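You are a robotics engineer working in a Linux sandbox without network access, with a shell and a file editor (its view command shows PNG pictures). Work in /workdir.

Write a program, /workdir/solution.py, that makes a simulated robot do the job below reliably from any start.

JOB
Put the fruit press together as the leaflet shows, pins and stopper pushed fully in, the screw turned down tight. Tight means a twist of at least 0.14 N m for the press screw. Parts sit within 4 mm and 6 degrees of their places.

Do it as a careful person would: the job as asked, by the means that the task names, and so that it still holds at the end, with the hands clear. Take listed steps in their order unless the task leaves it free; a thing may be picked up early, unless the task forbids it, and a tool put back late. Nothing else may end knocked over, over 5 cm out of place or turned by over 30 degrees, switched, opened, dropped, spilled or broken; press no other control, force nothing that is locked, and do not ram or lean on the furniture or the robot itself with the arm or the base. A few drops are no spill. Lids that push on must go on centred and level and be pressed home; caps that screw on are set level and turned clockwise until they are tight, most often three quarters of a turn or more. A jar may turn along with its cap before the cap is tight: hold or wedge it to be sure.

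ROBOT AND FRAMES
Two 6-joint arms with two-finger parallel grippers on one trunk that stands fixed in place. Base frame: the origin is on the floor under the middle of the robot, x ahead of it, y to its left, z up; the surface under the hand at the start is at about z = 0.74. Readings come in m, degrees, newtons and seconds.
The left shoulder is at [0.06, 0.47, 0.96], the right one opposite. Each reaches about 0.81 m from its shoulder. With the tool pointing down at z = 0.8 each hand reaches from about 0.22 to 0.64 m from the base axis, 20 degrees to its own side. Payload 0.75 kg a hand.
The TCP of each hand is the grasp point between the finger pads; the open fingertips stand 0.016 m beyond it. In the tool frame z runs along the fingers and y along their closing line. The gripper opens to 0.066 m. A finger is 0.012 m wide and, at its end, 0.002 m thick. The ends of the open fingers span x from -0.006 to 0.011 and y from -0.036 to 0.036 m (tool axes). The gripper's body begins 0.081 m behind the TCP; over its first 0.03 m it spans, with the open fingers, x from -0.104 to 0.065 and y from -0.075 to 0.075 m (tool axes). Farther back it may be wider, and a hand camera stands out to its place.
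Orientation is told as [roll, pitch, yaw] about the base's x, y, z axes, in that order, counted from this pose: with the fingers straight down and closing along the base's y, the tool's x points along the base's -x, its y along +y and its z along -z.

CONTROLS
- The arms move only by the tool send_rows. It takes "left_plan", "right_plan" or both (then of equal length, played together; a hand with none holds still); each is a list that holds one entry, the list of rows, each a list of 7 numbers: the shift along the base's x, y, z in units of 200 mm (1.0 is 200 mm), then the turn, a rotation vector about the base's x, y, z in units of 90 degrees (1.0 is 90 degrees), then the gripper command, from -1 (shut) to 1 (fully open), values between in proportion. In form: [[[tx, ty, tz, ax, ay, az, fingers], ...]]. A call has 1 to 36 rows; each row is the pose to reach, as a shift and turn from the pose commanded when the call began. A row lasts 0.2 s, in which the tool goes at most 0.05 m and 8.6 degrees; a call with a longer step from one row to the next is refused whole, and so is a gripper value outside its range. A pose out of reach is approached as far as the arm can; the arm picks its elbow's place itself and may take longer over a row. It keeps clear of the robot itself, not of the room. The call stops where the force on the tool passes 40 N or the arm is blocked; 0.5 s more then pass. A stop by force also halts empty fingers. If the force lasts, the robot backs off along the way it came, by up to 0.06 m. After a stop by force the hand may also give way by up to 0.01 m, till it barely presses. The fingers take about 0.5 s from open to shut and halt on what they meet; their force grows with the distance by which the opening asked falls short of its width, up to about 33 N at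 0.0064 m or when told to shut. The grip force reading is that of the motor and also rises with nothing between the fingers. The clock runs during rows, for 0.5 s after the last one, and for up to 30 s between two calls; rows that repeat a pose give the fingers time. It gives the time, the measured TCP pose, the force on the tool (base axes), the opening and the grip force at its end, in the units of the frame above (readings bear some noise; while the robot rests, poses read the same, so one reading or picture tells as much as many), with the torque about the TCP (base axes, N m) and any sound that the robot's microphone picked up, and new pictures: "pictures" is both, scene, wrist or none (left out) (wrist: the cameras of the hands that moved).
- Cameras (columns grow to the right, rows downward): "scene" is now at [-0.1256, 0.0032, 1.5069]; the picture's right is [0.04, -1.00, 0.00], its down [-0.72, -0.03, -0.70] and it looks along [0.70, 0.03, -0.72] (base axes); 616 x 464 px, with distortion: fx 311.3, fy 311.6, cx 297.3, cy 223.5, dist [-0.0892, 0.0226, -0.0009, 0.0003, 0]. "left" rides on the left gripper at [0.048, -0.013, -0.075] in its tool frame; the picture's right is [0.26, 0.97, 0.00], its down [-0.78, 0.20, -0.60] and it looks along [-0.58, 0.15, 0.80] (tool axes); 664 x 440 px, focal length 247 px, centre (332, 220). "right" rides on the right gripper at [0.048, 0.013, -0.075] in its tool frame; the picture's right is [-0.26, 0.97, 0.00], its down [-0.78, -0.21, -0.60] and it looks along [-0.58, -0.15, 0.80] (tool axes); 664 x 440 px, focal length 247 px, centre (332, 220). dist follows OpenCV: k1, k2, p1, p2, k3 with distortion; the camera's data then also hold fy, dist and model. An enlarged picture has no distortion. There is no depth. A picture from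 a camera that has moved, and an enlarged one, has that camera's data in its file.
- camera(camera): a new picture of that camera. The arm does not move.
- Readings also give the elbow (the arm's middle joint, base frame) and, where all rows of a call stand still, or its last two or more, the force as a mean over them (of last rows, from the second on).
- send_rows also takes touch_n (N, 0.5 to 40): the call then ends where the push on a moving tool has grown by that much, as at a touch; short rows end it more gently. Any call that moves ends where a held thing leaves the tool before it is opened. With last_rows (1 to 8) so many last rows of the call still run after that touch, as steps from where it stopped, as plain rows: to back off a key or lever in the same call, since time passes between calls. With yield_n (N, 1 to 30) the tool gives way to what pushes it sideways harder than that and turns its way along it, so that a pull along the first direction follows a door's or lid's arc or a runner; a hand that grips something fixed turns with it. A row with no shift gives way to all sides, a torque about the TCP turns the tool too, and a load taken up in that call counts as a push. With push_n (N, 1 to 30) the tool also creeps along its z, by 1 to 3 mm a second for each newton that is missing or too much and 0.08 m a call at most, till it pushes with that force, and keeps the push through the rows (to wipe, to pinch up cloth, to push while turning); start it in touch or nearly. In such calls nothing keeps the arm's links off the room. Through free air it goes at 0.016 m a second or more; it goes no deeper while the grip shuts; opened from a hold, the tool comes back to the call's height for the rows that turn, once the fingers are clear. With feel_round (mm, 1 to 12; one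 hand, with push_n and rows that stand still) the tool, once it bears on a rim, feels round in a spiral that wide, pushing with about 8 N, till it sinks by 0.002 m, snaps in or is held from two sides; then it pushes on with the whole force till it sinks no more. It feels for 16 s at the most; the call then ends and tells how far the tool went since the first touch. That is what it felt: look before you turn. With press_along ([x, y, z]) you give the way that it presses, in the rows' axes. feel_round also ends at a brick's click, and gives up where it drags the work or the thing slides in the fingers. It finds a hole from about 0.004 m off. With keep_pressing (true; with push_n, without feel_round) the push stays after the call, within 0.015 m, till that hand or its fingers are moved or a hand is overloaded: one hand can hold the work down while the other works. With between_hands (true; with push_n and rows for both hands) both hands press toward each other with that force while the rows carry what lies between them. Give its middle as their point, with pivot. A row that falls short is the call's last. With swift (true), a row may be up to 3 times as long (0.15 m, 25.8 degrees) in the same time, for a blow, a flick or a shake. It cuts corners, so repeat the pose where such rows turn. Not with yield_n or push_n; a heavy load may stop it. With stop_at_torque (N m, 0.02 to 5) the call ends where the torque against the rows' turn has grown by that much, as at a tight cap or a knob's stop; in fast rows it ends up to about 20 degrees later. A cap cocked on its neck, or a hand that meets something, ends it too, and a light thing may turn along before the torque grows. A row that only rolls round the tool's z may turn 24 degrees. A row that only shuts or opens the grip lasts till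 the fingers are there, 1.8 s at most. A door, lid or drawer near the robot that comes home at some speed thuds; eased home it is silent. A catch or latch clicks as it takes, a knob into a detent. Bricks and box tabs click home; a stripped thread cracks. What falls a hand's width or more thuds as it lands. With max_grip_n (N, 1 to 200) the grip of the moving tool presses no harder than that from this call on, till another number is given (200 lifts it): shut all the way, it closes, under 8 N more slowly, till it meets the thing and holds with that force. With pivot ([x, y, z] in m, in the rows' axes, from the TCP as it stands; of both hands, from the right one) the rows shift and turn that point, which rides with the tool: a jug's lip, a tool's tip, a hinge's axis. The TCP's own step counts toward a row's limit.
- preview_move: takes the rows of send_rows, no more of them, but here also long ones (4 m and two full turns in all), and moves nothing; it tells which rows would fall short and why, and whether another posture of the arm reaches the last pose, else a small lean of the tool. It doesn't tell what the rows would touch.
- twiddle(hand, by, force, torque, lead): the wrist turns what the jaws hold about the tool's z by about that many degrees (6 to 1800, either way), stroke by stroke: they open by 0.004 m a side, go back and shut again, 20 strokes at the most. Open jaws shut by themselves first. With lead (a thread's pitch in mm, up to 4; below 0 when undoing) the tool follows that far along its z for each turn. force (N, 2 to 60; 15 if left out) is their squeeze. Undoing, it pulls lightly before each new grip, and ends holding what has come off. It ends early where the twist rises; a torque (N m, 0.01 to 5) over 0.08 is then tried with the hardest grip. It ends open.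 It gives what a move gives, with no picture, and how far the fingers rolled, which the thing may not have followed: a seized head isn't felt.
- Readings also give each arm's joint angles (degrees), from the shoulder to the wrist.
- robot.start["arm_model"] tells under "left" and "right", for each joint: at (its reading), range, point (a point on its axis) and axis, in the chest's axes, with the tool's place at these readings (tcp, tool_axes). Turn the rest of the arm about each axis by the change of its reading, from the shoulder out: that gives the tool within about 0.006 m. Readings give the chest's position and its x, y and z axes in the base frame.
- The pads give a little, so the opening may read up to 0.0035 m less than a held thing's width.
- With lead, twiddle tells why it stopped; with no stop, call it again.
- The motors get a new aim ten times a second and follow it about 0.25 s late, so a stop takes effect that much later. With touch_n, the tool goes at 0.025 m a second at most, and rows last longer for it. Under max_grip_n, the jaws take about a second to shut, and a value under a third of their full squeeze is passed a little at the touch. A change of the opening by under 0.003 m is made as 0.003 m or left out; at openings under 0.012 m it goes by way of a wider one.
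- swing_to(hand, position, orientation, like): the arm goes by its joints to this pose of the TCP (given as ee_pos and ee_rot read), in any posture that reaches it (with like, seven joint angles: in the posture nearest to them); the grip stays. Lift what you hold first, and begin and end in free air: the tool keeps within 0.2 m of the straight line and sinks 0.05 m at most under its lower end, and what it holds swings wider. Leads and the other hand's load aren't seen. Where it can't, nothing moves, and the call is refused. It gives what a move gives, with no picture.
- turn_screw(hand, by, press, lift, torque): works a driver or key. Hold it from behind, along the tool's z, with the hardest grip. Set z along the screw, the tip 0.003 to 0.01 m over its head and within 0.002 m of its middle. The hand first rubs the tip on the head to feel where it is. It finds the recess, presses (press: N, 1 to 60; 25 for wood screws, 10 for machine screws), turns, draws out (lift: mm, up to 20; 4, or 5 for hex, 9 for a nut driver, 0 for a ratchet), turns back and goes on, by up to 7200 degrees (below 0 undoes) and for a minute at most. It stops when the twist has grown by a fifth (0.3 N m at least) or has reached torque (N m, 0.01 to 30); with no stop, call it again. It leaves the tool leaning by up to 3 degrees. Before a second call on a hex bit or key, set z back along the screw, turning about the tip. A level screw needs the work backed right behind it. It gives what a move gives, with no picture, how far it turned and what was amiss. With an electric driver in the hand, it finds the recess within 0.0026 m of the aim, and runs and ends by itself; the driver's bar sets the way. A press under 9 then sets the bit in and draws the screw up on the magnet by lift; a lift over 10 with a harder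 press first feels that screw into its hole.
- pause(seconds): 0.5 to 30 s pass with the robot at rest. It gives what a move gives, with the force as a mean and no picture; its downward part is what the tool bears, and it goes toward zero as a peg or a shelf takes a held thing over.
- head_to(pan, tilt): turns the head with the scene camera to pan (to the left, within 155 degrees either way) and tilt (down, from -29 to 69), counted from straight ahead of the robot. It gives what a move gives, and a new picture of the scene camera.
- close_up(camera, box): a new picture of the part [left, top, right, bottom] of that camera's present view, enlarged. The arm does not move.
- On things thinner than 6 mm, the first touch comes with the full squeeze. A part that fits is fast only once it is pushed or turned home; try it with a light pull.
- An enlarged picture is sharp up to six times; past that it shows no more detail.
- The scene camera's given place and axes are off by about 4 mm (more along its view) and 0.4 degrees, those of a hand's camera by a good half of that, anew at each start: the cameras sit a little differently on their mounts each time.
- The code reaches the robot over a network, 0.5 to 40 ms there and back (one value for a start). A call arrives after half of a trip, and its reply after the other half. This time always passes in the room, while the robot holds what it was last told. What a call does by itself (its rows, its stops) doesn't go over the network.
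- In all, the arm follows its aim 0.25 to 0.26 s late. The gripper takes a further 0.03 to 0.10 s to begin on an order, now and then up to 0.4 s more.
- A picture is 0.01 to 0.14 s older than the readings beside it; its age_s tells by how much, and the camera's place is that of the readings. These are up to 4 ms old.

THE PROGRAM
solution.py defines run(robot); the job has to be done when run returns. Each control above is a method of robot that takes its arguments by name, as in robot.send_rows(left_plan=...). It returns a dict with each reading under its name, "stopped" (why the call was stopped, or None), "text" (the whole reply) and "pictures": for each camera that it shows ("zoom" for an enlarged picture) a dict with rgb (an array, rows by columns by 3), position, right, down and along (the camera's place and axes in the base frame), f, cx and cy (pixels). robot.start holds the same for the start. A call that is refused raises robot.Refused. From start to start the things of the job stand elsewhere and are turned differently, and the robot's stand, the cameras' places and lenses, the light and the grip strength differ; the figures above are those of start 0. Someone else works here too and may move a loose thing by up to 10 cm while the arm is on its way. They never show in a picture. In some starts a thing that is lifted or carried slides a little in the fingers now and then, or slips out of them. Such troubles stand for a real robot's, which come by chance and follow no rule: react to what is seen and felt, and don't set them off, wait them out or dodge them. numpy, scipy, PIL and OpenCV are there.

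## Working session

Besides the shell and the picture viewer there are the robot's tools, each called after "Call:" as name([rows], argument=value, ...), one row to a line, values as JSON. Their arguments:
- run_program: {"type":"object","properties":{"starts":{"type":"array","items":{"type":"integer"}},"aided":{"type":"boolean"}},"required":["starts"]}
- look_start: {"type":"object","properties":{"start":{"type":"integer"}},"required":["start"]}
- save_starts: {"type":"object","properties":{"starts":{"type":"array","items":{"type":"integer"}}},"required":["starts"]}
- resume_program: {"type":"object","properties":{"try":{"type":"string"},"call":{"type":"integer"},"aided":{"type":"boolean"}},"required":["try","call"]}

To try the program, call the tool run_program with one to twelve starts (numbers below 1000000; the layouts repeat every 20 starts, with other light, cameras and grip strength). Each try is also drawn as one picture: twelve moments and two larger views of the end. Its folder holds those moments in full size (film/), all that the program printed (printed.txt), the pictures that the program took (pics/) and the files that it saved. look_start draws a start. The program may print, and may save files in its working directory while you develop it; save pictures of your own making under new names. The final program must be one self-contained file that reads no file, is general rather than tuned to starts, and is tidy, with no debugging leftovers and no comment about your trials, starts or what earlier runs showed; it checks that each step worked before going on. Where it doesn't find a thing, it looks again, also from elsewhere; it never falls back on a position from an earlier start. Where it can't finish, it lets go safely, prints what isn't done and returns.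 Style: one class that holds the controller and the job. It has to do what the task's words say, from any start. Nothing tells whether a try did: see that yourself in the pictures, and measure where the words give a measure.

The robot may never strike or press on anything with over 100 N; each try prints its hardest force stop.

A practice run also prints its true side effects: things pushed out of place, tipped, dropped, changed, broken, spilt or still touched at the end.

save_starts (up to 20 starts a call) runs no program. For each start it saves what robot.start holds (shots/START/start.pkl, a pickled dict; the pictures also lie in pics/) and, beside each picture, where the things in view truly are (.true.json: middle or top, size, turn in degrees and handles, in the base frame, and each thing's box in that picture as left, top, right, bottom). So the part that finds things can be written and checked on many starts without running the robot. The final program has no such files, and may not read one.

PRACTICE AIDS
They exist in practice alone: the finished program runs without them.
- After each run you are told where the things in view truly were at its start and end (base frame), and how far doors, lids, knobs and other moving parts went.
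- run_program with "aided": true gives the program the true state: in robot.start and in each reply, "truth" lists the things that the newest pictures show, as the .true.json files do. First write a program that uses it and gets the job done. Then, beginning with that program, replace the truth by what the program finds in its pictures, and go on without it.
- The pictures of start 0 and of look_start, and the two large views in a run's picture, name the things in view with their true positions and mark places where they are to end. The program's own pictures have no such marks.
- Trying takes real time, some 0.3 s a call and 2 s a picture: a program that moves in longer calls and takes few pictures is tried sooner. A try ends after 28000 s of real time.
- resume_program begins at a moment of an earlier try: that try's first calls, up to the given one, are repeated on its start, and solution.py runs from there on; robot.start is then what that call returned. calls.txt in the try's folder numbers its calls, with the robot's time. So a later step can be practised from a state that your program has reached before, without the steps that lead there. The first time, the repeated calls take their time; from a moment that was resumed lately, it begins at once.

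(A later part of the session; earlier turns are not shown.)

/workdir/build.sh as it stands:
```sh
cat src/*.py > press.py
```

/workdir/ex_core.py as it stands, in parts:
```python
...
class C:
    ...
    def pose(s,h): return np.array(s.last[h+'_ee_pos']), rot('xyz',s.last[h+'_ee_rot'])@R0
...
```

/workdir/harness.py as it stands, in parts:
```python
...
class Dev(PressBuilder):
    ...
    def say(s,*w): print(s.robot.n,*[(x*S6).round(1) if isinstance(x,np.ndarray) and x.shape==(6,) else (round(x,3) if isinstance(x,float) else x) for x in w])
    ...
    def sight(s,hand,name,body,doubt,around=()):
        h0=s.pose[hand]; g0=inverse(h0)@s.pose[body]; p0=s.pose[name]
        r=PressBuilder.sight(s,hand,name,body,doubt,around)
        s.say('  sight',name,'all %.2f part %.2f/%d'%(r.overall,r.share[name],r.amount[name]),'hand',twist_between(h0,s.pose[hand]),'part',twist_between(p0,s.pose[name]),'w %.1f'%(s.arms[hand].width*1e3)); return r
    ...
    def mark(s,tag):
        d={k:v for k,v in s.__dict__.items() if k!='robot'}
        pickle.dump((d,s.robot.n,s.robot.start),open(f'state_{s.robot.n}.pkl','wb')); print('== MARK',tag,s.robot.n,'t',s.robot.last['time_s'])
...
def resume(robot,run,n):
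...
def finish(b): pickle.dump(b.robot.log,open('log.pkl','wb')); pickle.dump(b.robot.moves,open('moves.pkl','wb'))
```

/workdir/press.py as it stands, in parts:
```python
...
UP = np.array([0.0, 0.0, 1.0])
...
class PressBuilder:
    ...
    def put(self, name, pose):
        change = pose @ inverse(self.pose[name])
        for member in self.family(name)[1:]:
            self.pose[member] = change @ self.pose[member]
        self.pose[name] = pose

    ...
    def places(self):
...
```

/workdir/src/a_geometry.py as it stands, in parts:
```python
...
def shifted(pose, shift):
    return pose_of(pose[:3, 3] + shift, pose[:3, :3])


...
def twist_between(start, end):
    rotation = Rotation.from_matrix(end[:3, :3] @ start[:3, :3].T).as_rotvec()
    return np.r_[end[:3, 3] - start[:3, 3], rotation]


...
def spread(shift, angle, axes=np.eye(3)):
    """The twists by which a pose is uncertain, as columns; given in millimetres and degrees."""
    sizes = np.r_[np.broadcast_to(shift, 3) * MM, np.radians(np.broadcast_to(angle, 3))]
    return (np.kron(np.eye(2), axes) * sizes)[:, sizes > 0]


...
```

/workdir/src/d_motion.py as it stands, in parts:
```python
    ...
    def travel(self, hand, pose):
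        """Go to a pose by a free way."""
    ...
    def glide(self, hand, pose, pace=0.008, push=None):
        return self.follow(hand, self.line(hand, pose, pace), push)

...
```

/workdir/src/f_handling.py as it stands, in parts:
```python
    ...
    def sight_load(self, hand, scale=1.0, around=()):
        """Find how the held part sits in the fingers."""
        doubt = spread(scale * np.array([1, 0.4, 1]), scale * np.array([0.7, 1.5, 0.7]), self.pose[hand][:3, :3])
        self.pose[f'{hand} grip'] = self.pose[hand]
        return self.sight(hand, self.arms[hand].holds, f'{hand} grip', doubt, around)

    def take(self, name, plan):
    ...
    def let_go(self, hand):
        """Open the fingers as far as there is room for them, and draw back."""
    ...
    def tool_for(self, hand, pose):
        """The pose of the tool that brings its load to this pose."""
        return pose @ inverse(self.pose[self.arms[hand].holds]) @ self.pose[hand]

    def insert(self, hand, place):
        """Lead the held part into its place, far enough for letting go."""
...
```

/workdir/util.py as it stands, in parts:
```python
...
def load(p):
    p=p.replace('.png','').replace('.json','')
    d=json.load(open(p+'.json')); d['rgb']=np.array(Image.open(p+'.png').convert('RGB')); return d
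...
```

```bash
cd /workdir; cat src/d_motion.py src/e_survey.py
```

```text
    # ------------------------------------------------------------ where the hands truly are

    def error_terms(self, hand, joints):
        """The twists that make up the way from the tool's reading to its true pose; the last six are local."""
        arm = links(hand, joints)
        per_joint = jacobian(arm)
        return np.c_[2 * per_joint, 0.6 * per_joint * joint_play(arm)[0], spread(1.2, 0.8, arm.tool[:3, :3]),
                     spread(1.5, 0.4), spread(1.0, 0.2)]

    def note(self, reply):
        """Bring the model of the robot up to these readings."""
        for hand, arm in self.arms.items():
            axes = Rotation.from_euler('xyz', reply[f'{hand}_ee_rot'], degrees=True).as_matrix() @ FINGERS_DOWN
            read = pose_of(reply[f'{hand}_ee_pos'], axes)
            joints = np.delete(reply[f'{hand}_joint angles'], 2) * JOINT_SIGNS[hand]
            per_joint = jacobian(links(hand, joints)) * np.repeat([1 / MM, 300], 3)[:, None]
            miss = twist_between(links(hand, joints).tool, read) * np.repeat([1 / MM, 300], 3)
            joints = joints + np.linalg.solve(per_joint.T @ per_joint + 4 * np.eye(6), per_joint.T @ miss)
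            if arm.joints is not None:
                fade = np.r_[np.ones(24), np.full(6, np.exp(-abs(joints - arm.joints).max() / 20))]
                arm.error, arm.doubt = fade * arm.error, np.outer(fade, fade) * arm.doubt + np.diag(1 - fade ** 2)
            arm.read, arm.joints, arm.width = read, joints, reply[f'{hand}_gripper_width']
            arm.force = np.array(reply[f'{hand}_ft_force'])
            self.put(hand, twisted(read, self.error_terms(hand, joints) @ arm.error))
            frames = links(hand, joints)
            self.pose[f'{hand} upper arm'], self.pose[f'{hand} forearm'] = frames.upper, frames.fore
            for finger in (1, -1):
                self.pose[f'{hand} finger {finger}'] = self.pose[hand] @ at(y=finger * arm.width / 2 / MM)
        return reply

    def hand_spread(self, hand):
        """The twists by which the hand's true pose is uncertain."""
        arm = self.arms[hand]
        terms, floor = self.error_terms(hand, arm.joints), spread(1.2, 0.3)
        return np.linalg.cholesky(1.5 * terms @ arm.doubt @ terms.T + floor @ floor.T)

    def learn(self, hand, result):
        """Take the pose that a fit has found for the hand into the model of its error."""
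        arm = self.arms[hand]
        terms = self.error_terms(hand, arm.joints)
        arm.doubt[24:, 24:] += 0.5 * np.eye(6)
        gain = arm.doubt @ terms.T @ np.linalg.inv(terms @ arm.doubt @ terms.T + result.doubt[hand])
        arm.error = arm.error + gain @ (twist_between(arm.read, self.pose[hand]) - terms @ arm.error)
        arm.doubt = arm.doubt - gain @ terms @ arm.doubt
        left = twist_between(arm.read, self.pose[hand]) - terms @ arm.error
        arm.error[24:] += np.linalg.solve(terms[:, 24:], left)

    def joints_for(self, hand, pose, near=None):
        """The joint readings at which the tool truly has this pose; None if it is out of reach."""
        joints = solve_arm(hand, pose, near)
        if joints is None:
            joints = solve_arm(hand, shifted(pose, 0.015 * unit(SHOULDER[hand] - pose[:3, 3])), near)
        for _ in range(2):
            if joints is not None:
                error = self.error_terms(hand, joints) @ self.arms[hand].error
                joints = solve_arm(hand, twisted(pose, -error), joints)
        return joints

    # ------------------------------------------------------------ keeping clear

    def obstacles(self, hand, ignore=()):
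        own = self.family(hand) + [f'{hand} upper arm', f'{hand} forearm', *ignore]
        return self.solids([name for name in self.shape if name not in own])

    def hull(self, hand, width, loaded=False):
        """Points on the hand at this opening, and on its load, in the tool frame."""
        points = [self.shape[hand].skin]
        points += [self.shape[f'{hand} finger {finger}'].skin + (0, finger * width / 2, 0) for finger in (1, -1)]
        if loaded and self.arms[hand].holds:
            points += [carry(inverse(self.pose[hand]) @ self.pose[name], self.shape[name].skin)
                       for name in self.family(self.arms[hand].holds)]
        return np.concatenate(points)

    def room(self, points, obstacles, enough=0.03):
        """The least distance of these points from the obstacles and the table."""
        frames, sizes = obstacles
        extent = np.einsum('mij,mj->mi', abs(frames[:, :3, :3]), sizes[:, :3]) + enough
        low, high = frames[:, :3, 3] - extent, frames[:, :3, 3] + extent
        near = ((low < points.max(axis=0)) & (high > points.min(axis=0))).all(axis=1)
        least = min(enough, points[:, 2].min() - TABLE)
        close = ((points[:, None] > low[near]) & (points[:, None] < high[near])).all(axis=2)
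        if close.any():
            near[near] = close.any(axis=0)
            least = min(least, distances(points[close.any(axis=1)], frames[near], sizes[near]).min())
        return least

    def arm_room(self, hand, joints, hull, obstacles):
        arm = links(hand, joints)
        tool = twisted(arm.tool, self.error_terms(hand, joints) @ self.arms[hand].error)
        forearm = np.linspace(arm.pivots[2], arm.pivots[3], 12)
        return min(self.room(carry(tool, hull), obstacles), self.room(forearm, obstacles, 0.07) - 0.04)

    def route(self, hand, goal):
        """Joint angles along a free way from where the arm is to the goal, with as wide a berth as can be had."""
        arm, obstacles = self.arms[hand], self.obstacles(hand)
        hull = self.hull(hand, arm.width, loaded=True)
        ends = [(links(hand, joints).tool, self.arm_room(hand, joints, hull, obstacles))
                for joints in (arm.joints, goal)]
        known = {}

        def length(start, end):
            return abs((end - start) * (2, 2, 1.5, 1, 1, 0.6)).max()

        def berth(start, end):
            """The least room along a stretch; near the ends of the way, less than elsewhere will do."""
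            key = start.tobytes() + end.tobytes()
            if key not in known:
                known[key] = 0.03
                for joints in np.linspace(start, end, int(length(start, end) / 2.5) + 2):
                    tool, room = links(hand, joints).tool, self.arm_room(hand, joints, hull, obstacles)
                    due = min(least - 0.002 + 0.15 * gap(pose, tool)[0] * MM for pose, least in ends)
                    if room < due:
                        known[key] = min(known[key], room * max(1, 0.012 / max(due, 0.002)))
                    if known[key] < 0.005:
                        break
            return known[key]

        def above(joints):
            tool, stops = links(hand, joints).tool, [joints]
            for height in (0.04, 0.09, 0.15, 0.25):
                inward = unit(SHOULDER[hand] - tool[:3, 3])
                higher = [solve_arm(hand, shifted(tool, height * UP + back * inward), joints) for back in (0, 0.03, 0.07)]
                stops += [stop for stop in higher if stop is not None and stop[2] > 29 and length(joints, stop) < 90][:1]
                stops.append(joints + (0, -90 * height, 0, 0, 0, 0))
            return stops

        def anywhere(joints):
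            stop = joints + self.random.normal(0, 1, 6) * (12, 12, 14, 10, 15, 10) + (0, -14, 4, 0, 0, 0)
            return np.clip(stop, (-90, -60, 29, -165, -95, -165), (90, 90, 140, 165, 118, 165))

        ways = [[arm.joints, first, last, goal] for first in above(arm.joints) for last in above(goal)]
        ways.sort(key=lambda way: sum(map(length, way, way[1:])))
        ways += [[arm.joints, anywhere(arm.joints), anywhere(goal), goal] for _ in range(150)]
        for wanted, count in ((0.022, 81), (0.012, None), (0.005, None)):
            for way in ways[:count]:
                if all(berth(way[k], way[k + 1]) >= wanted for k in (0, 2, 1)):
                    return [stop for before, stop in zip(way, way[1:]) if stop is not before]
        raise RuntimeError(f'the {hand} arm has no free way')

    # ------------------------------------------------------------ moving

    def send(self, hand, aims, **options):
        """Give the motors these joint angles, one a row. Tells whether all rows ran."""
        arm = self.arms[hand]
        poses = []
        for joints in aims:
            pose = links(hand, joints).tool
            start = poses[-1] if poses else arm.aim
            count = int(max(np.divide(gap(start, pose), (140, 24)))) + 1
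            poses += [twisted(start, twist_between(start, pose) * (k + 1) / count) for k in range(count)]
        while poses:
            count = next((k for k, pose in enumerate(poses[:36]) if gap(arm.aim, pose)[1] > 160), 36)
            batch, poses = poses[:count], poses[count:]
            rows = [[*(twist_between(arm.aim, pose) / np.repeat([0.2, np.pi / 2], 3)).tolist(), 2 * arm.grip / OPEN - 1]
                    for pose in batch]
            reply = self.note(self.robot.send_rows(**{f'{hand}_plan': [rows]}, swift=True, **options))
            arm.aim = arm.read if reply['stopped'] else batch[-1]
            if reply['stopped']:
                return False
        return True

    def follow(self, hand, path, push=None):
        """Lead the joints along a path, leaning the aims against sag and friction, and then let them rest.

        A push, in newtons, builds up at the tool along the way. Without one the way is taken to be free.
        """
        arm = self.arms[hand]
        weight = WEIGHTS.get(kind_of(arm.holds or ''), 0.0)
        aims = []
        for k, (before, joints) in enumerate(zip([arm.joints] + path, path)):
            frames = links(hand, joints)
            sag, friction = joint_play(frames, weight)
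            give = joint_give(frames, STILL if push is None else push * (k + 1) / len(path), frames.tool[:3, 3])
            way = np.clip((joints - before + 0.05 * give) / 0.02, -1, 1)
            aims.append(joints - sag - arm.trim + give + friction * way)
        whole = self.send(hand, aims + aims[-1:] * 2 + [joints - sag - arm.trim])
        if whole and push is None and len(path) > 2:
            arm.trim = arm.trim + 0.1 * np.clip(arm.joints - joints, -0.6, 0.6)
        return whole

    def travel(self, hand, pose):
        """Go to a pose by a free way."""
        goal = self.joints_for(hand, pose)
        if goal is None:
            raise RuntimeError(f'the {hand} hand cannot reach its goal')
        path, start = [], self.arms[hand].joints
        for joints in self.route(hand, goal):
            count = int(abs((joints - start) / (4, 4, 5, 9, 8, 13)).max()) + 3
            share = (1 - np.cos(np.linspace(0, np.pi, count + 1)[1:])) / 4 + np.linspace(0, 0.5, count + 1)[1:]
            path += list(start + share[:, None] * (joints - start))
            start = joints
        if not self.follow(hand, path):
            raise RuntimeError(f'the {hand} arm was stopped on its way')

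    def line(self, hand, pose, pace=0.008):
        """Joint angles along the straight line from the hand to a pose."""
        start, path = self.pose[hand], [self.arms[hand].joints]
        count = int(max(np.divide(gap(start, pose), (pace / MM, 4)))) + 1
        for k in range(count):
            path.append(self.joints_for(hand, twisted(start, twist_between(start, pose) * (k + 1) / count), path[-1]))
            if path[-1] is None:
                raise RuntimeError(f'the {hand} hand cannot reach its goal')
        return path[1:]

    def glide(self, hand, pose, pace=0.008, push=None):
        return self.follow(hand, self.line(hand, pose, pace), push)

    def settle(self, hand, name, goal, axis, slack, tries=8):
        """Bring the hand, or what it holds, to a goal: within the slack across the axis, and loosely along it.

        Every joint that moves stops a little off its mark, so as few are moved as will do.
        """
        arm = self.arms[hand]
        weights = np.diag(np.repeat([1 / slack, 1 / np.radians(1.0)], 3))
        weights[:3, :3] += np.outer(axis, axis) * (1 / 0.002 - 1 / slack)
        for _ in range(tries):
            miss = weights @ twist_between(self.pose[name], goal)
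            if np.linalg.norm(miss) < 1:
                return True
            frames = links(hand, arm.joints)
            effect = weights @ jacobian(frames, self.pose[name][:3, 3])
            scatter = 0.04 + 0.6 * MM * np.linalg.norm(np.linalg.pinv(jacobian(frames), 0.02)[:, :3], axis=1)
            options = []
            for chosen in list(product((0, 1), repeat=6))[1:]:
                part = effect * chosen
                step = np.linalg.solve(part.T @ part + 0.03 * np.eye(6), part.T @ miss)
                left = ((miss - part @ step) ** 2).sum() + 0.3 * ((part * scatter) ** 2).sum()
                options.append((left + 0.03 * step @ step, step))
            self.follow(hand, [arm.joints + min(options, key=lambda option: option[0])[1]])
        return False

    def set_fingers(self, hand, width, rows=3):
        arm = self.arms[hand]
        arm.grip = float(np.clip(width, 0, OPEN))
        self.note(self.robot.send_rows(**{f'{hand}_plan': [[[0] * 6 + [2 * arm.grip / OPEN - 1]] * rows]}))

    def park_pose(self, hand):
        return pose_of([0.24, 0.56 * SIDE[hand], 1.12], FINGERS_DOWN)

    def park(self, hand):
        if gap(self.pose[hand], self.park_pose(hand))[0] > 40:
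            self.travel(hand, self.park_pose(hand))

    def wake(self, hand):
        """Take the arm out of the scene camera's way, from a known aim."""
        pose = self.park_pose(hand)
        angles = Rotation.from_matrix(pose[:3, :3] @ FINGERS_DOWN).as_euler('xyz', degrees=True)
        rise = max(0.0, 1.13 - self.arms[hand].read[2, 3])
        self.note(self.robot.send_rows(**{f'{hand}_plan': [[[0, 0, rise / 0.2 * k / 6, 0, 0, 0, 1] for k in range(1, 7)]]}))
        self.note(self.robot.swing_to(hand=hand, position=pose[:3, 3].tolist(), orientation=angles.tolist(),
                                      like=np.insert(solve_arm(hand, pose) * JOINT_SIGNS[hand], 2, 0).tolist()))
        self.arms[hand].aim = pose

    # ------------------------------------------------------------ finding things

    def bounds(self, *names):
        return np.concatenate([carry(self.pose[name], self.shape[name].skin) for name in names])

    def aim_head(self, pan, tilt):
        picture = self.note(self.robot.head_to(pan=pan, tilt=tilt))['pictures']['scene']
        left, _, right = np.linalg.svd(np.array([picture['right'], picture['down'], picture['along']]).T)
        self.add('scene camera', None, pose_of(picture['position'], left @ right))

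    def survey(self):
        """Find all things on the table with the scene camera."""
        self.aim_head(2, 42)
        for name in ('base', 'rack', 'stand', 'block', 'cradle', 'plunger', 'cap', 'wide hoop', 'narrow hoop'):
            self.add(name, SHAPES[name], at())
        riders = [(f'stave {k}', 'stave', 'rack', pocket) for k, pocket in enumerate(POCKETS)]
        riders += [('yoke', 'yoke', 'stand', at(z=4)), ('screw', 'screw', 'block', at(z=4))]
        riders += [(name, name.split()[0], 'cradle', seat) for name, seat in zip(('pin 0', 'pin 1', 'stopper'), PIN_SEATS)]
        for name, kind, holder, seat in riders:
            self.add(name, SHAPES[kind], seat, holder)
        bands = [np.array([0.52, y, TABLE]) for y in (-0.34, 0.03, 0.4)]
        corners = np.array([(x, y, z) for x, z in ((-0.27, 0), (0.2, 0.16)) for y in (-0.26, 0.26)])
        views = [self.look('scene', middle + corners) for middle in bands]
        facing = [at(yaw=yaw) for yaw in range(-40, 41, 10)]
        for name in [name for name in self.things() if self.parent[name] is None]:
            stances = facing if len(self.family(name)) > 1 or name == 'base' else [at()]
            matches = sum((self.search(name, view, middle, (0.22, 0.19), stances, 4)
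                           for view, middle in zip(views, bands)), [])
            matches.sort(key=lambda match: -match[0])
            self.put(name, matches[0][1])
        roots = [name for name in self.things() if self.parent[name] is None]
        views = [self.look('scene', self.bounds(*self.family(name))) for name in roots]
        free = {name: spread((3, 3, 0), (0, 0, 2)) for name in roots}
        result = self.fit(views, {'scene camera': spread(4, 0.4), **free}, hunt=False)
        result = self.fit(views, {'scene camera': spread(4, 0.4), **free}, hunt=False)
        self.add('leaflet', SHAPES['leaflet'], self.pose['rack'])

    def calibrate(self, hand):
        """Find how the hand's camera sits from its fingers, and the arm's error from views of the base."""
        camera, fingers = f'{hand} camera', [f'{hand} finger {finger}' for finger in (1, -1)]
        base = self.pose['base'][:3, 3]
        heading = bearing(base - SHOULDER[hand])
        for k, (swing, tilt, roll) in enumerate(((0, 45, 0), (35, 50, 0), (-30, 30, 180), (10, 60, 0))):
            axes = tool_axes(heading + SIDE[hand] * swing, tilt, roll)
            place = base + 0.3 * UP - (0.1, 0.1, 0.16, 0.1)[k] * unit([*(base - SHOULDER[hand])[:2], 0])
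            self.travel(hand, pose_of(place, axes))
            if k < 3:
                self.set_fingers(hand, (OPEN, 0.036, OPEN)[k])
            view = self.look(hand)
            mount = spread((1.5, 1.5, 3) if k == 0 else (0.7, 0.7, 1.5), 0.1, self.pose[camera][:3, :3])
            if k < 3:
                r = self.fit([view], {camera: mount}, fingers)
            self.fit([view], {hand: self.hand_spread(hand)})
            result = self.fit([view], {hand: self.hand_spread(hand)})
            if result.overall > 0.55:
                self.learn(hand, result)
```

```bash
cd /workdir; cat src/f_handling.py src/g_job.py; cat solution.py; cat p1.py; cat dv.py; cat fs.py
```

```text
    # ------------------------------------------------------------ choosing grasps

    def strain(self, hand, pose, hull, obstacles):
        """How awkward a pose of the hand is: zero with room and reach to spare, infinite with none."""
        joints = self.joints_for(hand, pose)
        if joints is None or joints[2] < 26:
            return np.inf
        room = self.arm_room(hand, joints, hull, obstacles)
        spare = np.array([(joints[2] - 22) / 32, (abs(joints[4]) + 8) / 28, (174 - abs(joints[3:]).max()) / 20,
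                          (room + 0.0005) / 0.006])
        return np.maximum(1 / spare - 1, 0).sum() if spare.min() > 0 else np.inf

    def leaned(self, hand, pose, degrees):
        """The tool turned about its point so that the wrist comes nearer to the shoulder."""
        axis = unit(np.cross(pose[:3, 2], pose[:3, 3] - SHOULDER[hand]))
        return twisted(pose, np.r_[0, 0, 0, np.radians(degrees) * axis])

    def way_to_take(self, hand, name, grasp, obstacles):
        """The least awkward pose for this grasp on the part where it is."""
        hull, options = self.hull(hand, grasp.opening), []
        for yaw in TURNS[kind_of(name)]:
            pose = self.pose[name] @ at(yaw=yaw) @ grasp.pose
            for lean in (0, 3, 6):
                tool = self.leaned(hand, pose, lean)
                options.append(Record(cost=self.strain(hand, tool, hull, obstacles) + lean / 6, yaw=yaw,
                                      tool=inverse(self.pose[name]) @ tool))
                if options[-1].cost < 0.5 + lean / 6:
                    break
        return min(options, key=lambda option: option.cost)

    def way_to_leave(self, hand, name, tool, width, place, obstacles):
        """The least awkward turn of the part in its place, and depth for letting go, with the tool so on the part."""
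        hull, options = self.hull(hand, width + 0.006), []
        for yaw in place.turns or TURNS[kind_of(name)]:
            mouth = shifted(place.pose @ at(yaw=yaw), -place.depth * place.axis)
            before = self.strain(hand, shifted(mouth, -(place.lead + 0.015) * place.axis) @ tool, hull, obstacles) / 2
            for depth in np.unique(np.minimum(place.least + np.array([0, 3, 6, 12]) * MM, place.depth)):
                cost = before + (min(place.depth, place.least + 0.012) - depth) / 0.012
                if cost < np.inf:
                    cost += self.strain(hand, shifted(mouth, depth * place.axis) @ tool, hull, obstacles)
                options.append(Record(cost=cost, mouth=mouth, depth=depth))
        return min(options, key=lambda option: option.cost)

    def plan(self, name, place, hands=SIDE, ignore=()):
        """The least awkward hand and grasp for bringing a part to a place."""
        best = Record(cost=np.inf)
        here, there = (self.solids([thing for thing in self.things() if thing not in left_out])
                       for left_out in (ignore, [name, *ignore]))
        for hand, grasp in product(hands, GRASPS[kind_of(name)]):
            if grasp.bother < best.cost:
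                take = self.way_to_take(hand, name, grasp, here)
                cost = grasp.bother + take.cost
                if cost < best.cost:
                    cost += self.way_to_leave(hand, name, grasp.pose, grasp.width, place, there).cost
                if cost < best.cost:
                    best = Record(cost=cost, hand=hand, grasp=grasp, take=take)
        return best

    def way_out(self, hand, pose, width):
        """A shift that takes the open fingers clear of what lies between them."""
        hull, obstacles, options = self.hull(hand, width), self.obstacles(hand), []
        for angle in range(-90, 91, 15):
            shift = -0.04 * pose[:3, :3] @ turn('y', angle)[:, 2]
            if shift[2] > -0.003:
                costs = [self.strain(hand, shifted(pose, share * shift), hull, obstacles) for share in (0.2, 0.5, 1)]
                options.append((np.minimum(costs, 50).sum() + abs(angle) / 200 - 10 * shift[2], shift))
        return min(options, key=lambda option: option[0])[1]

    # ------------------------------------------------------------ taking and placing

    def sight(self, hand, name, body, doubt, around=()):
        """Look at a part with the hand's and the scene's camera, and fit the hand and the body that bears the part."""
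        views = [self.look(hand), self.look('scene', np.concatenate([self.bounds(name), *around]))]
        result = self.fit(views, {hand: self.hand_spread(hand), body: doubt})
        if result.overall > 0.5:
            self.learn(hand, result)
        return result

    def sight_load(self, hand, scale=1.0, around=()):
        """Find how the held part sits in the fingers."""
        doubt = spread(scale * np.array([1, 0.4, 1]), scale * np.array([0.7, 1.5, 0.7]), self.pose[hand][:3, :3])
        self.pose[f'{hand} grip'] = self.pose[hand]
        return self.sight(hand, self.arms[hand].holds, f'{hand} grip', doubt, around)

    def take(self, name, plan):
        hand, grasp, arm = plan.hand, plan.grasp, self.arms[plan.hand]
        self.park(OTHER[hand])
        shift = self.way_out(hand, self.pose[name] @ plan.take.tool, grasp.opening)
        arm.grip = grasp.opening
        self.travel(hand, shifted(self.pose[name] @ plan.take.tool, shift))
        result = self.sight(hand, name, name, spread((1.5, 1.5, 0.5), 1))
        tool = self.pose[name] @ plan.take.tool
        self.glide(hand, tool)
        self.settle(hand, hand, tool, tool[:3, 2], 0.0015, 3)
        self.set_fingers(hand, 0)
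        if not grasp.width - 0.006 < arm.width < grasp.width + 0.003:
            raise RuntimeError(f'the {name} is not in the fingers')
        self.hold(hand, name, self.pose[name] @ at(yaw=plan.take.yaw) @ grasp.pose)
        points, obstacles = self.bounds(name), self.obstacles(hand)
        lift = next((height for height in np.arange(0.025, 0.08, 0.005)
                     if self.room(points + height * UP, obstacles) > 0.012), 0.03)
        self.glide(hand, shifted(self.pose[hand], lift * UP), 0.006, STILL)
        self.sight_load(hand, 2)

    def hold(self, hand, name, meant):
        """Let a part ride on the hand, squared up between the fingers as the grasp was meant."""
        tool = self.pose[hand]
        squared = twisted(meant, np.r_[tool[:3, 1] * ((tool[:3, 3] - meant[:3, 3]) @ tool[:3, 1]),
                                       np.cross(meant[:3, 1], tool[:3, 1])])
        self.put(name, squared @ inverse(meant) @ self.pose[name])
        self.parent[name], self.arms[hand].holds = f'{hand} grip', name

    def let_go(self, hand):
        """Open the fingers as far as there is room for them, and draw back."""
        arm = self.arms[hand]
        obstacles = self.obstacles(hand)
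        opening = next((width for width in np.minimum(arm.width + np.array([0.024, 0.018, 0.013]), OPEN)
                        if self.room(carry(self.pose[hand], self.hull(hand, width)), obstacles) > 0.003),
                       arm.width + 0.01)
        if arm.holds:
            self.parent[arm.holds], arm.holds = None, None
        self.set_fingers(hand, opening)
        self.glide(hand, shifted(self.pose[hand], self.way_out(hand, self.pose[hand], opening)), 0.006)

    def tool_for(self, hand, pose):
        """The pose of the tool that brings its load to this pose."""
        return pose @ inverse(self.pose[self.arms[hand].holds]) @ self.pose[hand]

    def insert(self, hand, place):
        """Lead the held part into its place, far enough for letting go."""
        arm, axis = self.arms[hand], place.axis
        name = arm.holds
        leave = self.way_to_leave(hand, name, inverse(self.pose[name]) @ self.pose[hand], arm.width, place,
                                  self.obstacles(hand))
        self.say('leave', leave.cost, leave.depth)
        around = [carry(leave.mouth, self.shape[name].skin)]

        def depth():
            return (self.pose[name] - leave.mouth)[:3, 3] @ axis

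        def tool_at(depth):
            return self.tool_for(hand, shifted(leave.mouth, depth * axis))

        self.travel(hand, tool_at(-place.lead - 0.025))
        self.sight_load(hand, 1, around)
        for attempt in range(12):
            self.glide(hand, tool_at(-0.004), push=STILL if attempt else None)
            self.sight_load(hand, 0.5, around)
            ok = self.settle(hand, name, shifted(leave.mouth, -0.003 * axis), axis, place.play, 3)
            self.say('settled', ok, twist_between(leave.mouth, self.pose[name]))
            for force in (1, 3):
                if depth() < 0.003:
                    self.glide(hand, tool_at(max(depth(), 0) + 0.004), 0.003, force * axis)
                    self.say('pressed', twist_between(leave.mouth, self.pose[name]))
            if depth() > 0.003:
                break
        else:
            raise RuntimeError(f'the {name} does not go in')
        for force in (0, 2, 4, 6):
            if depth() < leave.depth - 0.0015:
                self.glide(hand, tool_at(leave.depth), 0.004, force * axis)
                self.say('deeper', force, twist_between(leave.mouth, self.pose[name]))
        self.sight_load(hand, 0.7, around)
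        self.say('in', leave.depth * 1000, twist_between(leave.mouth, self.pose[name]))
        return leave

    # ------------------------------------------------------------ the job

    def say(self, *words):
        pass

    def places(self):
        base = self.pose['base']
        ahead, shoulder, top = base[:3, 0], SLOT_FLOOR + STAVE_SHOULDER, SLOT_FLOOR + STAVE_TOP
        return {
            'wide hoop': seat(base @ at(z=PLATFORM), shoulder - PLATFORM, -3, 1.5, lead=top - shoulder),
            'narrow hoop': seat(base @ at(z=shoulder), top - shoulder, 3, 1.5),
            'plunger': seat(base @ at(z=PLATFORM), top - PLATFORM, 91, 1.5),
            'cap': seat(base @ at(z=159), 12, 9, 1.2),
            'yoke': seat(base @ at(z=SOCKET_FLOOR, yaw=90), 50, 50, 0.75),
            'pin 0': seat(base @ PIN_HOLES[0] @ at(z=-23), 24, 24, 0.75, ahead),
            'pin 1': seat(base @ PIN_HOLES[1] @ at(z=-23), 24, 24, 0.75, ahead),
            'screw': seat(base @ at(z=179), 69.6, 10, 1.5, turns=range(0, 360, 15)),
            'stopper': seat(base @ SPOUT @ at(z=-23), 24, 24, 1, ahead),
        }

    def set_staves(self):
        slots = [seat(self.pose['base'] @ at(yaw=yaw) @ at(STAVE_RADIUS, 0, SLOT_FLOOR), 12, 4, 0.75)
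                 for yaw in (22.5, 67.5, 157.5, 112.5, -22.5, -67.5, -112.5, -157.5)]
        staves = [f'stave {k}' for k in range(8)]
        if not hasattr(self, 'costs'):
            self.costs = {name: [min(self.plan(name, slot, ['left'], staves).cost, 99) for slot in slots] for name in staves}
        for index, slot in enumerate(slots):
            if index < len(self.done):
                continue
            options = []
            waiting = [name for name in staves if name not in self.done]
            for name in waiting:
                rest = np.array([self.costs[other][index + 1:] for other in waiting if other != name]).reshape(7 - index, 7 - index)
                plan = self.plan(name, slot, ['left'])
                options.append((plan.cost + rest[linear_sum_assignment(rest)].sum(), name, plan))
            _, name, plan = min(options, key=lambda option: option[0])
            self.say(name, index, plan.cost, plan.grasp.pose[:3, 3] * 1e3, plan.grasp.pose[:3, 2], plan.grasp.bother)
            yield name, slot, plan
            self.done.append(name)
import sys; sys.path.insert(0,'/workdir')
from harness import *
def run(robot):
    b=resume(robot,8,41); B=b.pose['base']
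    try:
      for name,seat,lift in (('yoke',B@at(z=SOCKET_FLOOR,yaw=90),.06),):
        plan=b.plan(name,seat); h=plan.hand; b.say(name,h,plan.cost)
        b.take(name,plan,lift); b.mark('held')
        b.insert(h,seat)
        b.let_go(h,min(OPEN,plan.grasp.width+.014))
        b.sight(h,name,name,spread((2,2,4),2)); b.say('final',twist_between(seat,b.pose[name])); b.mark(name)
    except Exception: traceback.print_exc(limit=-2); b.mark('fail')
    finish(b)
from harness import *
class R: start=None; Refused=Exception
b=resume(R,14,376)
t=time.time()
B=b.pose['base']
for name,place in b.places().items():
    plan=b.plan(name,place)
    if plan.cost<1e9:
        l=b.way_to_leave(plan.hand,name,plan.grasp.pose,plan.grasp.width,place,b.solids([x for x in b.things() if x!=name]))
        print(name,plan.hand,'%.1f %.1f %.1f'%(plan.cost,plan.take.cost,l.cost),l.depth,(l.mouth@plan.grasp.pose)[:3,2],(l.mouth@plan.grasp.pose)[:3,1],plan.grasp.bother,round(time.time()-t,1))
    else: print(name,'none')
    b.parent[name]=None; b.put(name,place.pose)
"""offline helpers"""
import pickle, glob, json, time
from press import *
from PIL import Image
np.set_printoptions(precision=2,suppress=True,linewidth=200)
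def overlay(b,view,names=None,sc=1):
    im=cv2.resize((255*(view.rgb/255.)**.75).astype(np.uint8),None,fx=sc,fy=sc,interpolation=cv2.INTER_CUBIC)
    s=b.samples(view,names or b.things())
    for u in s.where: cv2.circle(im,tuple((((u+.5)*sc-.5)*16).astype(int)),13,(0,255,0),-1,cv2.LINE_AA,4)
    return im
def sheet(ims,cols=2,out='/workdir/tmp/m.png',sc=1):
    ims=[cv2.resize(i,None,fx=sc,fy=sc,interpolation=cv2.INTER_AREA) for i in ims]
    w=max(i.shape[1] for i in ims);h=max(i.shape[0] for i in ims); o=np.zeros((h*((len(ims)+cols-1)//cols),w*cols,3),np.uint8)
    for j,i in enumerate(ims): o[(j//cols)*h:(j//cols)*h+i.shape[0],(j%cols)*w:(j%cols)*w+i.shape[1]]=i
    Image.fromarray(o).save(out)
def true_world(b,layout):
    Z=740
    b.add('base',SHAPES['base'],at(585,50,Z)); b.add('rack',SHAPES['rack'],at(630,345,Z))
    for k,p in enumerate(POCKETS): b.add(f'stave {k}',SHAPES['stave'],b.pose['rack']@p)
    b.add('stand',SHAPES['stand'],at(565,-385,Z)); b.add('yoke',SHAPES['yoke'],at(565,-385,Z+4))
    b.add('block',SHAPES['block'],at(685.3,-165,Z)); b.add('screw',SHAPES['screw'],at(685.3,-165,Z+4))
    b.add('cradle',SHAPES['cradle'],at(591.7,-255,Z)); b.add('leaflet',SHAPES['leaflet'],b.pose['rack'])
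    for n,s,p in zip(('pin 0','pin 1','stopper'),('pin','pin','stopper'),PIN_SEATS): b.add(n,SHAPES[s],b.pose['cradle']@p)
    for f in glob.glob(f'/workdir/shots/{layout%20}/pics/*.true.json'):
      for t in json.load(open(f))['things']:
        n={'wide black hoop':'wide hoop','narrow bright hoop':'narrow hoop','press plunger':'plunger','thrust cap':'cap'}.get(t['name'])
        if n: b.add(n,SHAPES[n],at(1000*t['centre'][0],1000*t['centre'][1],Z))
import sys,glob
from dv import *
from PIL import ImageDraw
run=sorted(glob.glob(f'/workdir/runs/{sys.argv[1]}*'))[0]; ims=[]
for n in sys.argv[4:]:
    f=glob.glob(f'{run}/pics/{int(n[1:]):03d}_*.png')[0] if n[0]=='r' else f'{run}/fits/{int(n):04d}.jpg'
    i=Image.open(f).convert('RGB'); ImageDraw.Draw(i).text((3,3),n,fill=(255,255,0),font_size=20); ims.append(np.array(i))
sheet(ims,int(sys.argv[2]),sc=float(sys.argv[3]))
```

View /workdir/start0/pics/000_scene.png

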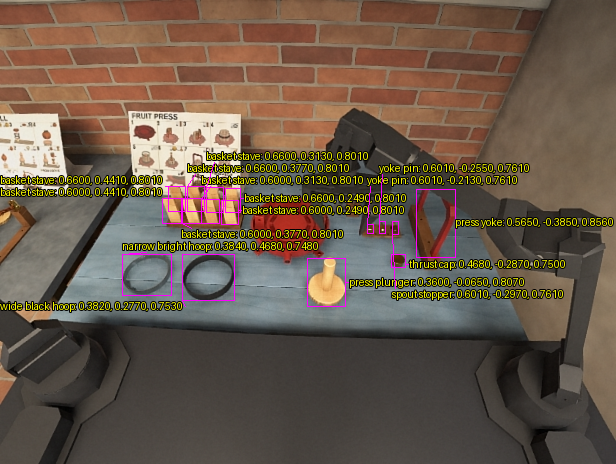

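```bash
cd /workdir; cat runs/015_start0/printed.txt | cut -c1-200 | head -30; ls runs; cat >> src/f_handling.py <<'EOF'

    def push_home(self, hand, place):
        """Push the held part harder and harder along its axis till it goes no farther."""
        name = self.arms[hand].holds
        for force in (10, 16, 22, 28):
            short = (place.pose - self.pose[name])[:3, 3] @ place.axis
            self.glide(hand, shifted(self.pose[hand], max(short, 0) * place.axis), max(short, 0.001) / 3.5, force * place.axis)
            self.sight_load(hand, 1.5)
            self.say('pushed', force, twist_between(place.pose, self.pose[name])[:3] * 1e3)

    def set_down(self, hand, pose):
        """Put the held part on the table."""
        name = self.arms[hand].holds
        self.travel(hand, self.tool_for(hand, shifted(pose, 0.025 * UP)))
        self.sight_load(hand)
        self.glide(hand, self.tool_for(hand, shifted(pose, 0.004 * UP)))
        self.glide(hand, self.tool_for(hand, pose), 0.002, -1.5 * UP)
        self.let_go(hand)
EOF
sh build.sh; cat > solution.py <<'EOF'
import sys; sys.path.insert(0,'/workdir')
from harness import *
def run(robot):
    b=resume(robot,8,41); P=b.places()
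    try:
      for name in ('plunger','cap','yoke','pin 0','stopper'):
        place=P[name]
        plan=b.plan(name,place); h=plan.hand; b.say(name,h,plan.cost)
        b.take(name,plan)
        leave=b.insert(h,place)
        if name in('pin 0','stopper'): b.push_home(h,place)
        b.let_go(h)
        b.put(name,shifted(leave.mouth,place.depth*place.axis))
        b.sight(h,name,name,spread(2,2)); b.say('final',twist_between(place.pose,b.pose[name])); b.mark(name)
    except Exception: traceback.print_exc(limit=-2); b.mark('fail')
    finish(b)
EOF
```

```text
379   sight wide hoop all 0.86 part 0.85/434 hand [ 0.2  0.9 -0.1 -0.1 -0.2  0. ] part [-0.2 -0.   0.  -0.  -0.1  0. ] w 26.0
386   sight wide hoop all 0.87 part 0.89/361 hand [ 0.3  0.1  0.2 -0.1  0.  -0.1] part [ 1.4 -0.2 -1.2 -0.2 -1.5  0.1] w 2.4
== MARK held 386 t 555.8
Traceback (most recent call last):
  File "solution.py", line 12, in run
    b.travel(h,b.tool_for(h,shifted(m,.045*UP))); b.sight_load(h,1,around)
    ~~~~~~~~^^^^^^^^^^^^^^^^^^^^^^^^^^^^^^^^^^^^
  File "/workdir/press.py", line 949, in travel
    raise RuntimeError(f'the {hand} hand cannot reach its goal')
RuntimeError: the left hand cannot reach its goal
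== MARK fail 386 t 555.8
002_start0
003_start0
004_start0
005_start1
005_start2
005_start3
006_start0
007_start0
008_start0
009_start0
010_start0
011_start0
012_start0
013_start0
014_start0
015_start0
016_start0
017_start0
018_start0
019_start0
```

Call:
resume_program(try="008_start0", call=41)

```text
start 0: the program ran to its end; ended at 259 s after 128 calls; force stops 3, the hardest at 40 N; side effects: none; picture: runs/020_start0/film.png
truly, at the start (base frame, m): basket stave middle [0.6, 0.441, 0.801], turned -90.0 degrees; basket stave middle [0.6, 0.377, 0.801], turned -90.0 degrees; basket stave middle [0.6, 0.313, 0.801], turned -90.0 degrees; basket stave middle [0.6, 0.249, 0.801], turned -90.0 degrees; basket stave middle [0.66, 0.441, 0.801], turned -90.0 degrees; basket stave middle [0.66, 0.377, 0.801], turned -90.0 degrees; basket stave middle [0.66, 0.313, 0.801], turned -90.0 degrees; basket stave middle [0.66, 0.249, 0.801], turned -90.0 degrees; wide black hoop middle [0.382, 0.277, 0.753], turned -82.0 degrees; narrow bright hoop middle [0.384, 0.468, 0.748], turned -107.0 degrees; press plunger middle [0.36, -0.065, 0.807], turned -67.0 degrees; thrust cap middle [0.468, -0.287, 0.75], turned -117.0 degrees; press yoke middle [0.565, -0.385, 0.856], turned 0.0 degrees; yoke pin middle [0.601, -0.213, 0.761], turned -90.0 degrees; yoke pin middle [0.601, -0.255, 0.761], turned -90.0 degrees; spout stopper middle [0.601, -0.297, 0.761], turned -90.0 degrees
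truly, at the end (base frame, m): basket stave middle [0.6, 0.441, 0.801], turned -90.0 degrees; basket stave middle [0.6, 0.377, 0.801], turned -90.0 degrees; basket stave middle [0.6, 0.313, 0.801], turned -90.0 degrees; basket stave middle [0.6, 0.249, 0.801], turned -90.0 degrees; basket stave middle [0.66, 0.441, 0.801], turned -90.0 degrees; basket stave middle [0.66, 0.377, 0.801], turned -90.0 degrees; basket stave middle [0.66, 0.313, 0.801], turned -90.0 degrees; basket stave middle [0.66, 0.249, 0.801], turned -90.0 degrees; wide black hoop middle [0.382, 0.277, 0.753], turned -82.0 degrees; narrow bright hoop middle [0.384, 0.468, 0.748], turned -107.0 degrees; press plunger middle [0.584, 0.049, 0.843], turned -97.0 degrees; thrust cap middle [0.583, 0.048, 0.909], turned -42.0 degrees; press yoke middle [0.585, 0.05, 0.876], turned 90.0 degrees; yoke pin middle [0.572, -0.047, 0.799], turned -89.0 degrees; yoke pin middle [0.601, -0.255, 0.761], turned -90.0 degrees; spout stopper middle [0.601, -0.297, 0.761], turned -90.0 degrees
art [-0.  -0.   0.1 -0.  -0.  -0.1] w 37.9
132   sight pin 0 all 0.85 part 0.72/45 hand [-0.3  1.  -0.4  0.1  0.1 -0. ] part [-0.6  1.3  0.3  0.2  1.2 -0.1] w 16.5
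132 leave 3.303 0.024
135   sight pin 0 all 0.66 part 0.80/57 hand [-0.1  0.1  0.7 -0.1  0.1  0.1] part [-0.2  0.3  0.6 -0.   0.   0.1] w 16.5
138   sight pin 0 all 0.65 part 0.77/57 hand [ 0.2  0.  -0.  -0.1  0.1  0. ] part [ 0.1 -0.  -0.1 -0.1  0.1  0.1] w 16.5
140 settled True [-2.4 -0.1 -0.3  0.  -0.1  0.2]
141 pressed [ 5.7 -0.7 -0.3 -0.1  0.1 -0. ]
142 deeper 0 [23.7 -0.3 -1.2  0.1  0.2  0. ]
144   sight pin 0 all 0.64 part 0.82/45 hand [-0.   0.8 -0.1  0.   0.2  0.1] part [ 0.1  0.7 -0.2  0.  -0.2 -0. ] w 16.5
144 in 24.0 [23.8  0.4 -1.3  0.1 -0.   0. ]
147   sight pin 0 all 0.68 part 0.88/46 hand [ 0.  -0.2 -0.4 -0.   0.  -0. ] part [-0.2 -0.2 -0.3 -0.   0.7 -0.1] w 16.5
147 pushed 10 [-0.17  0.76 -0.15]
# 148 STOP stopped in row 3 (right hand): the force on the tool passed its limit at 40 N (the readings are from after the stop); the commanded pose is now the measured one
150   sight pin 0 all 0.65 part 0.91/38 hand [-0.1 -0.  -0.   0.  -0.1  0.1] part [-0.2 -0.2  0.   0.  -0.7 -0.1] w 16.5
150 pushed 16 [ 0.04  0.69 -0.82]
# 151 STOP stopped in row 4 (right hand): the force on the tool passed its limit at 40 N (the readings are from after the stop); the commanded pose is now the measured one
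153   sight pin 0 all 0.69 part 0.90/38 hand [ 0.1 -0.1  0.2  0.   0.1 -0.1] part [ 0.2 -0.2  0.3  0.  -0.2 -0. ] w 16.4
153 pushed 22 [-0.03  0.15 -1.35]
# 154 STOP stopped in row 3 (right hand): the force on the tool passed its limit at 40 N (the readings are from after the stop); the commanded pose is now the measured one
156   sight pin 0 all 0.69 part 0.85/36 hand [-0.1  0.2  0.2 -0.   0.1  0. ] part [-0.1  0.1  0.2 -0.1 -0.   0. ] w 16.5
156 pushed 28 [ 0.04  0.43 -1.51]
160   sight pin 0 all 0.69 part 0.89/79 hand [ 0.2 -0.3 -0.  -0.1 -0.  -0.1] part [-1.   0.7 -2.9 -0.  -3.7 -0.4] w 26.5
160 final [-1.   0.7 -2.9 15.  -3.8  0.1]
== MARK pin 0 160 t 240.8
160 stopper right 0.729
164   sight stopper all 0.86 part 0.82/115 hand [-0.4  1.3 -0.9  0.   0.1  0.1] part [ 0.1 -0.1 -0.  -0.  -0.1  0.1] w 38.5
Traceback (most recent call last):
  File "solution.py", line 9, in run
    b.take(name,plan)
    ~~~~~~^^^^^^^^^^^
  File "/workdir/press.py", line 1178, in take
    raise RuntimeError(f'the {name} is not in the fingers')
RuntimeError: the stopper is not in the fingers
== MARK fail 169 t 259.2
```

```bash
cd /workdir; cut -c1-150 runs/020_start0/printed.txt | head -52 | grep -v '  sight'; tail -8 runs/020_start0/calls.txt | cut -c1-200; python - <<'EOF'
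import pickle
L=pickle.load(open('runs/020_start0/log.pkl','rb'))
for n,k,t in L:
    if n in(141,142,145,148,151,169): print(n,[l for l in t.split('\n') if l.startswith('right_ft_force') or l.startswith('right_grip') or 'sound' in l])
EOF
python fs.py 020 3 0.8 143 144 159 160 163 164
```

```text
41 plunger left 0.0
49 leave 0.0 0.103
56 settled True [0.4 0.1 1.4 0.1 0.3 0.1]
57 pressed [-1.2 -1.7 -3.9  0.   0.1 -0.1]
58 deeper 0 [   1.3   -0.9 -101.6   -0.    -0.3    0.1]
60 in 103.0 [   1.3   -1.1 -102.2    0.    -0.2    0.1]
64 final [  1.6  -0.8  -0.    0.2  -0.1 -30. ]
== MARK plunger 64 t 107.7
64 cap right 2.3
74 leave 2.692 0.012
80 settled True [-0.9  0.6  3.  -0.2  0.2 -0.1]
81 pressed [ -0.4  -1.8 -11.   -0.4   0.5   0.1]
83 in 12.0 [ -0.3  -1.7 -11.1  -0.6   0.6   0.2]
87 final [-0.7 -1.3 -1.6 -0.2 -2.1 75. ]
== MARK cap 87 t 149.2
87 yoke right 0.0
96 leave 0.0 0.05
107 settled False [ 0.7  0.3  2.  -0.1 -0.4 -0.2]
108 pressed [ 1.7  0.9 -0.   0.  -0.6  0. ]
109 pressed [ 1.7  1.   0.   0.1 -0.5  0. ]
115 settled False [-0.1 -1.7 -1.6 -0.3  0.4 -0.1]
116 pressed [ -2.5  -1.4 -12.   -0.4   0.5   0. ]
117 deeper 0 [ -0.5  -0.8 -49.9  -0.2  -0.    0. ]
119 in 50.0 [ -0.4  -0.  -49.8  -0.   -0.1  -0. ]
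123 final [ 1.1  0.2  0.   0.1 -0.2  0. ]
== MARK yoke 123 t 199.6
123 pin 0 right 2.688
132 leave 3.303 0.024
140 settled True [-2.4 -0.1 -0.3  0.  -0.1  0.2]
162 250.8 s send_rows
163 250.9 s camera
164 250.9 s close_up
165 253.9 s send_rows
166 255.2 s send_rows
167 256.6 s send_rows
168 257.9 s send_rows
169 259.2 s send_rows
141 ['right_ft_force: [2.4, 1.9, -2.0]', 'right_gripper_width: 0.0165']
142 ['right_ft_force: [0.5, 0.8, -1.8]', 'right_gripper_width: 0.0165']
145 ['right_ft_force: [-9.3, -8.6, -1.9]', 'right_gripper_width: 0.0165']
148 ['right_ft_force: [7.8, 7.5, 0.9]', 'right_gripper_width: 0.0165']
151 ['right_ft_force: [8.3, 8.4, -0.1]', 'right_gripper_width: 0.0164']
169 ['right_ft_force: [-12.5, -5.1, 0.0]', 'right_gripper_width: 0.0']
```

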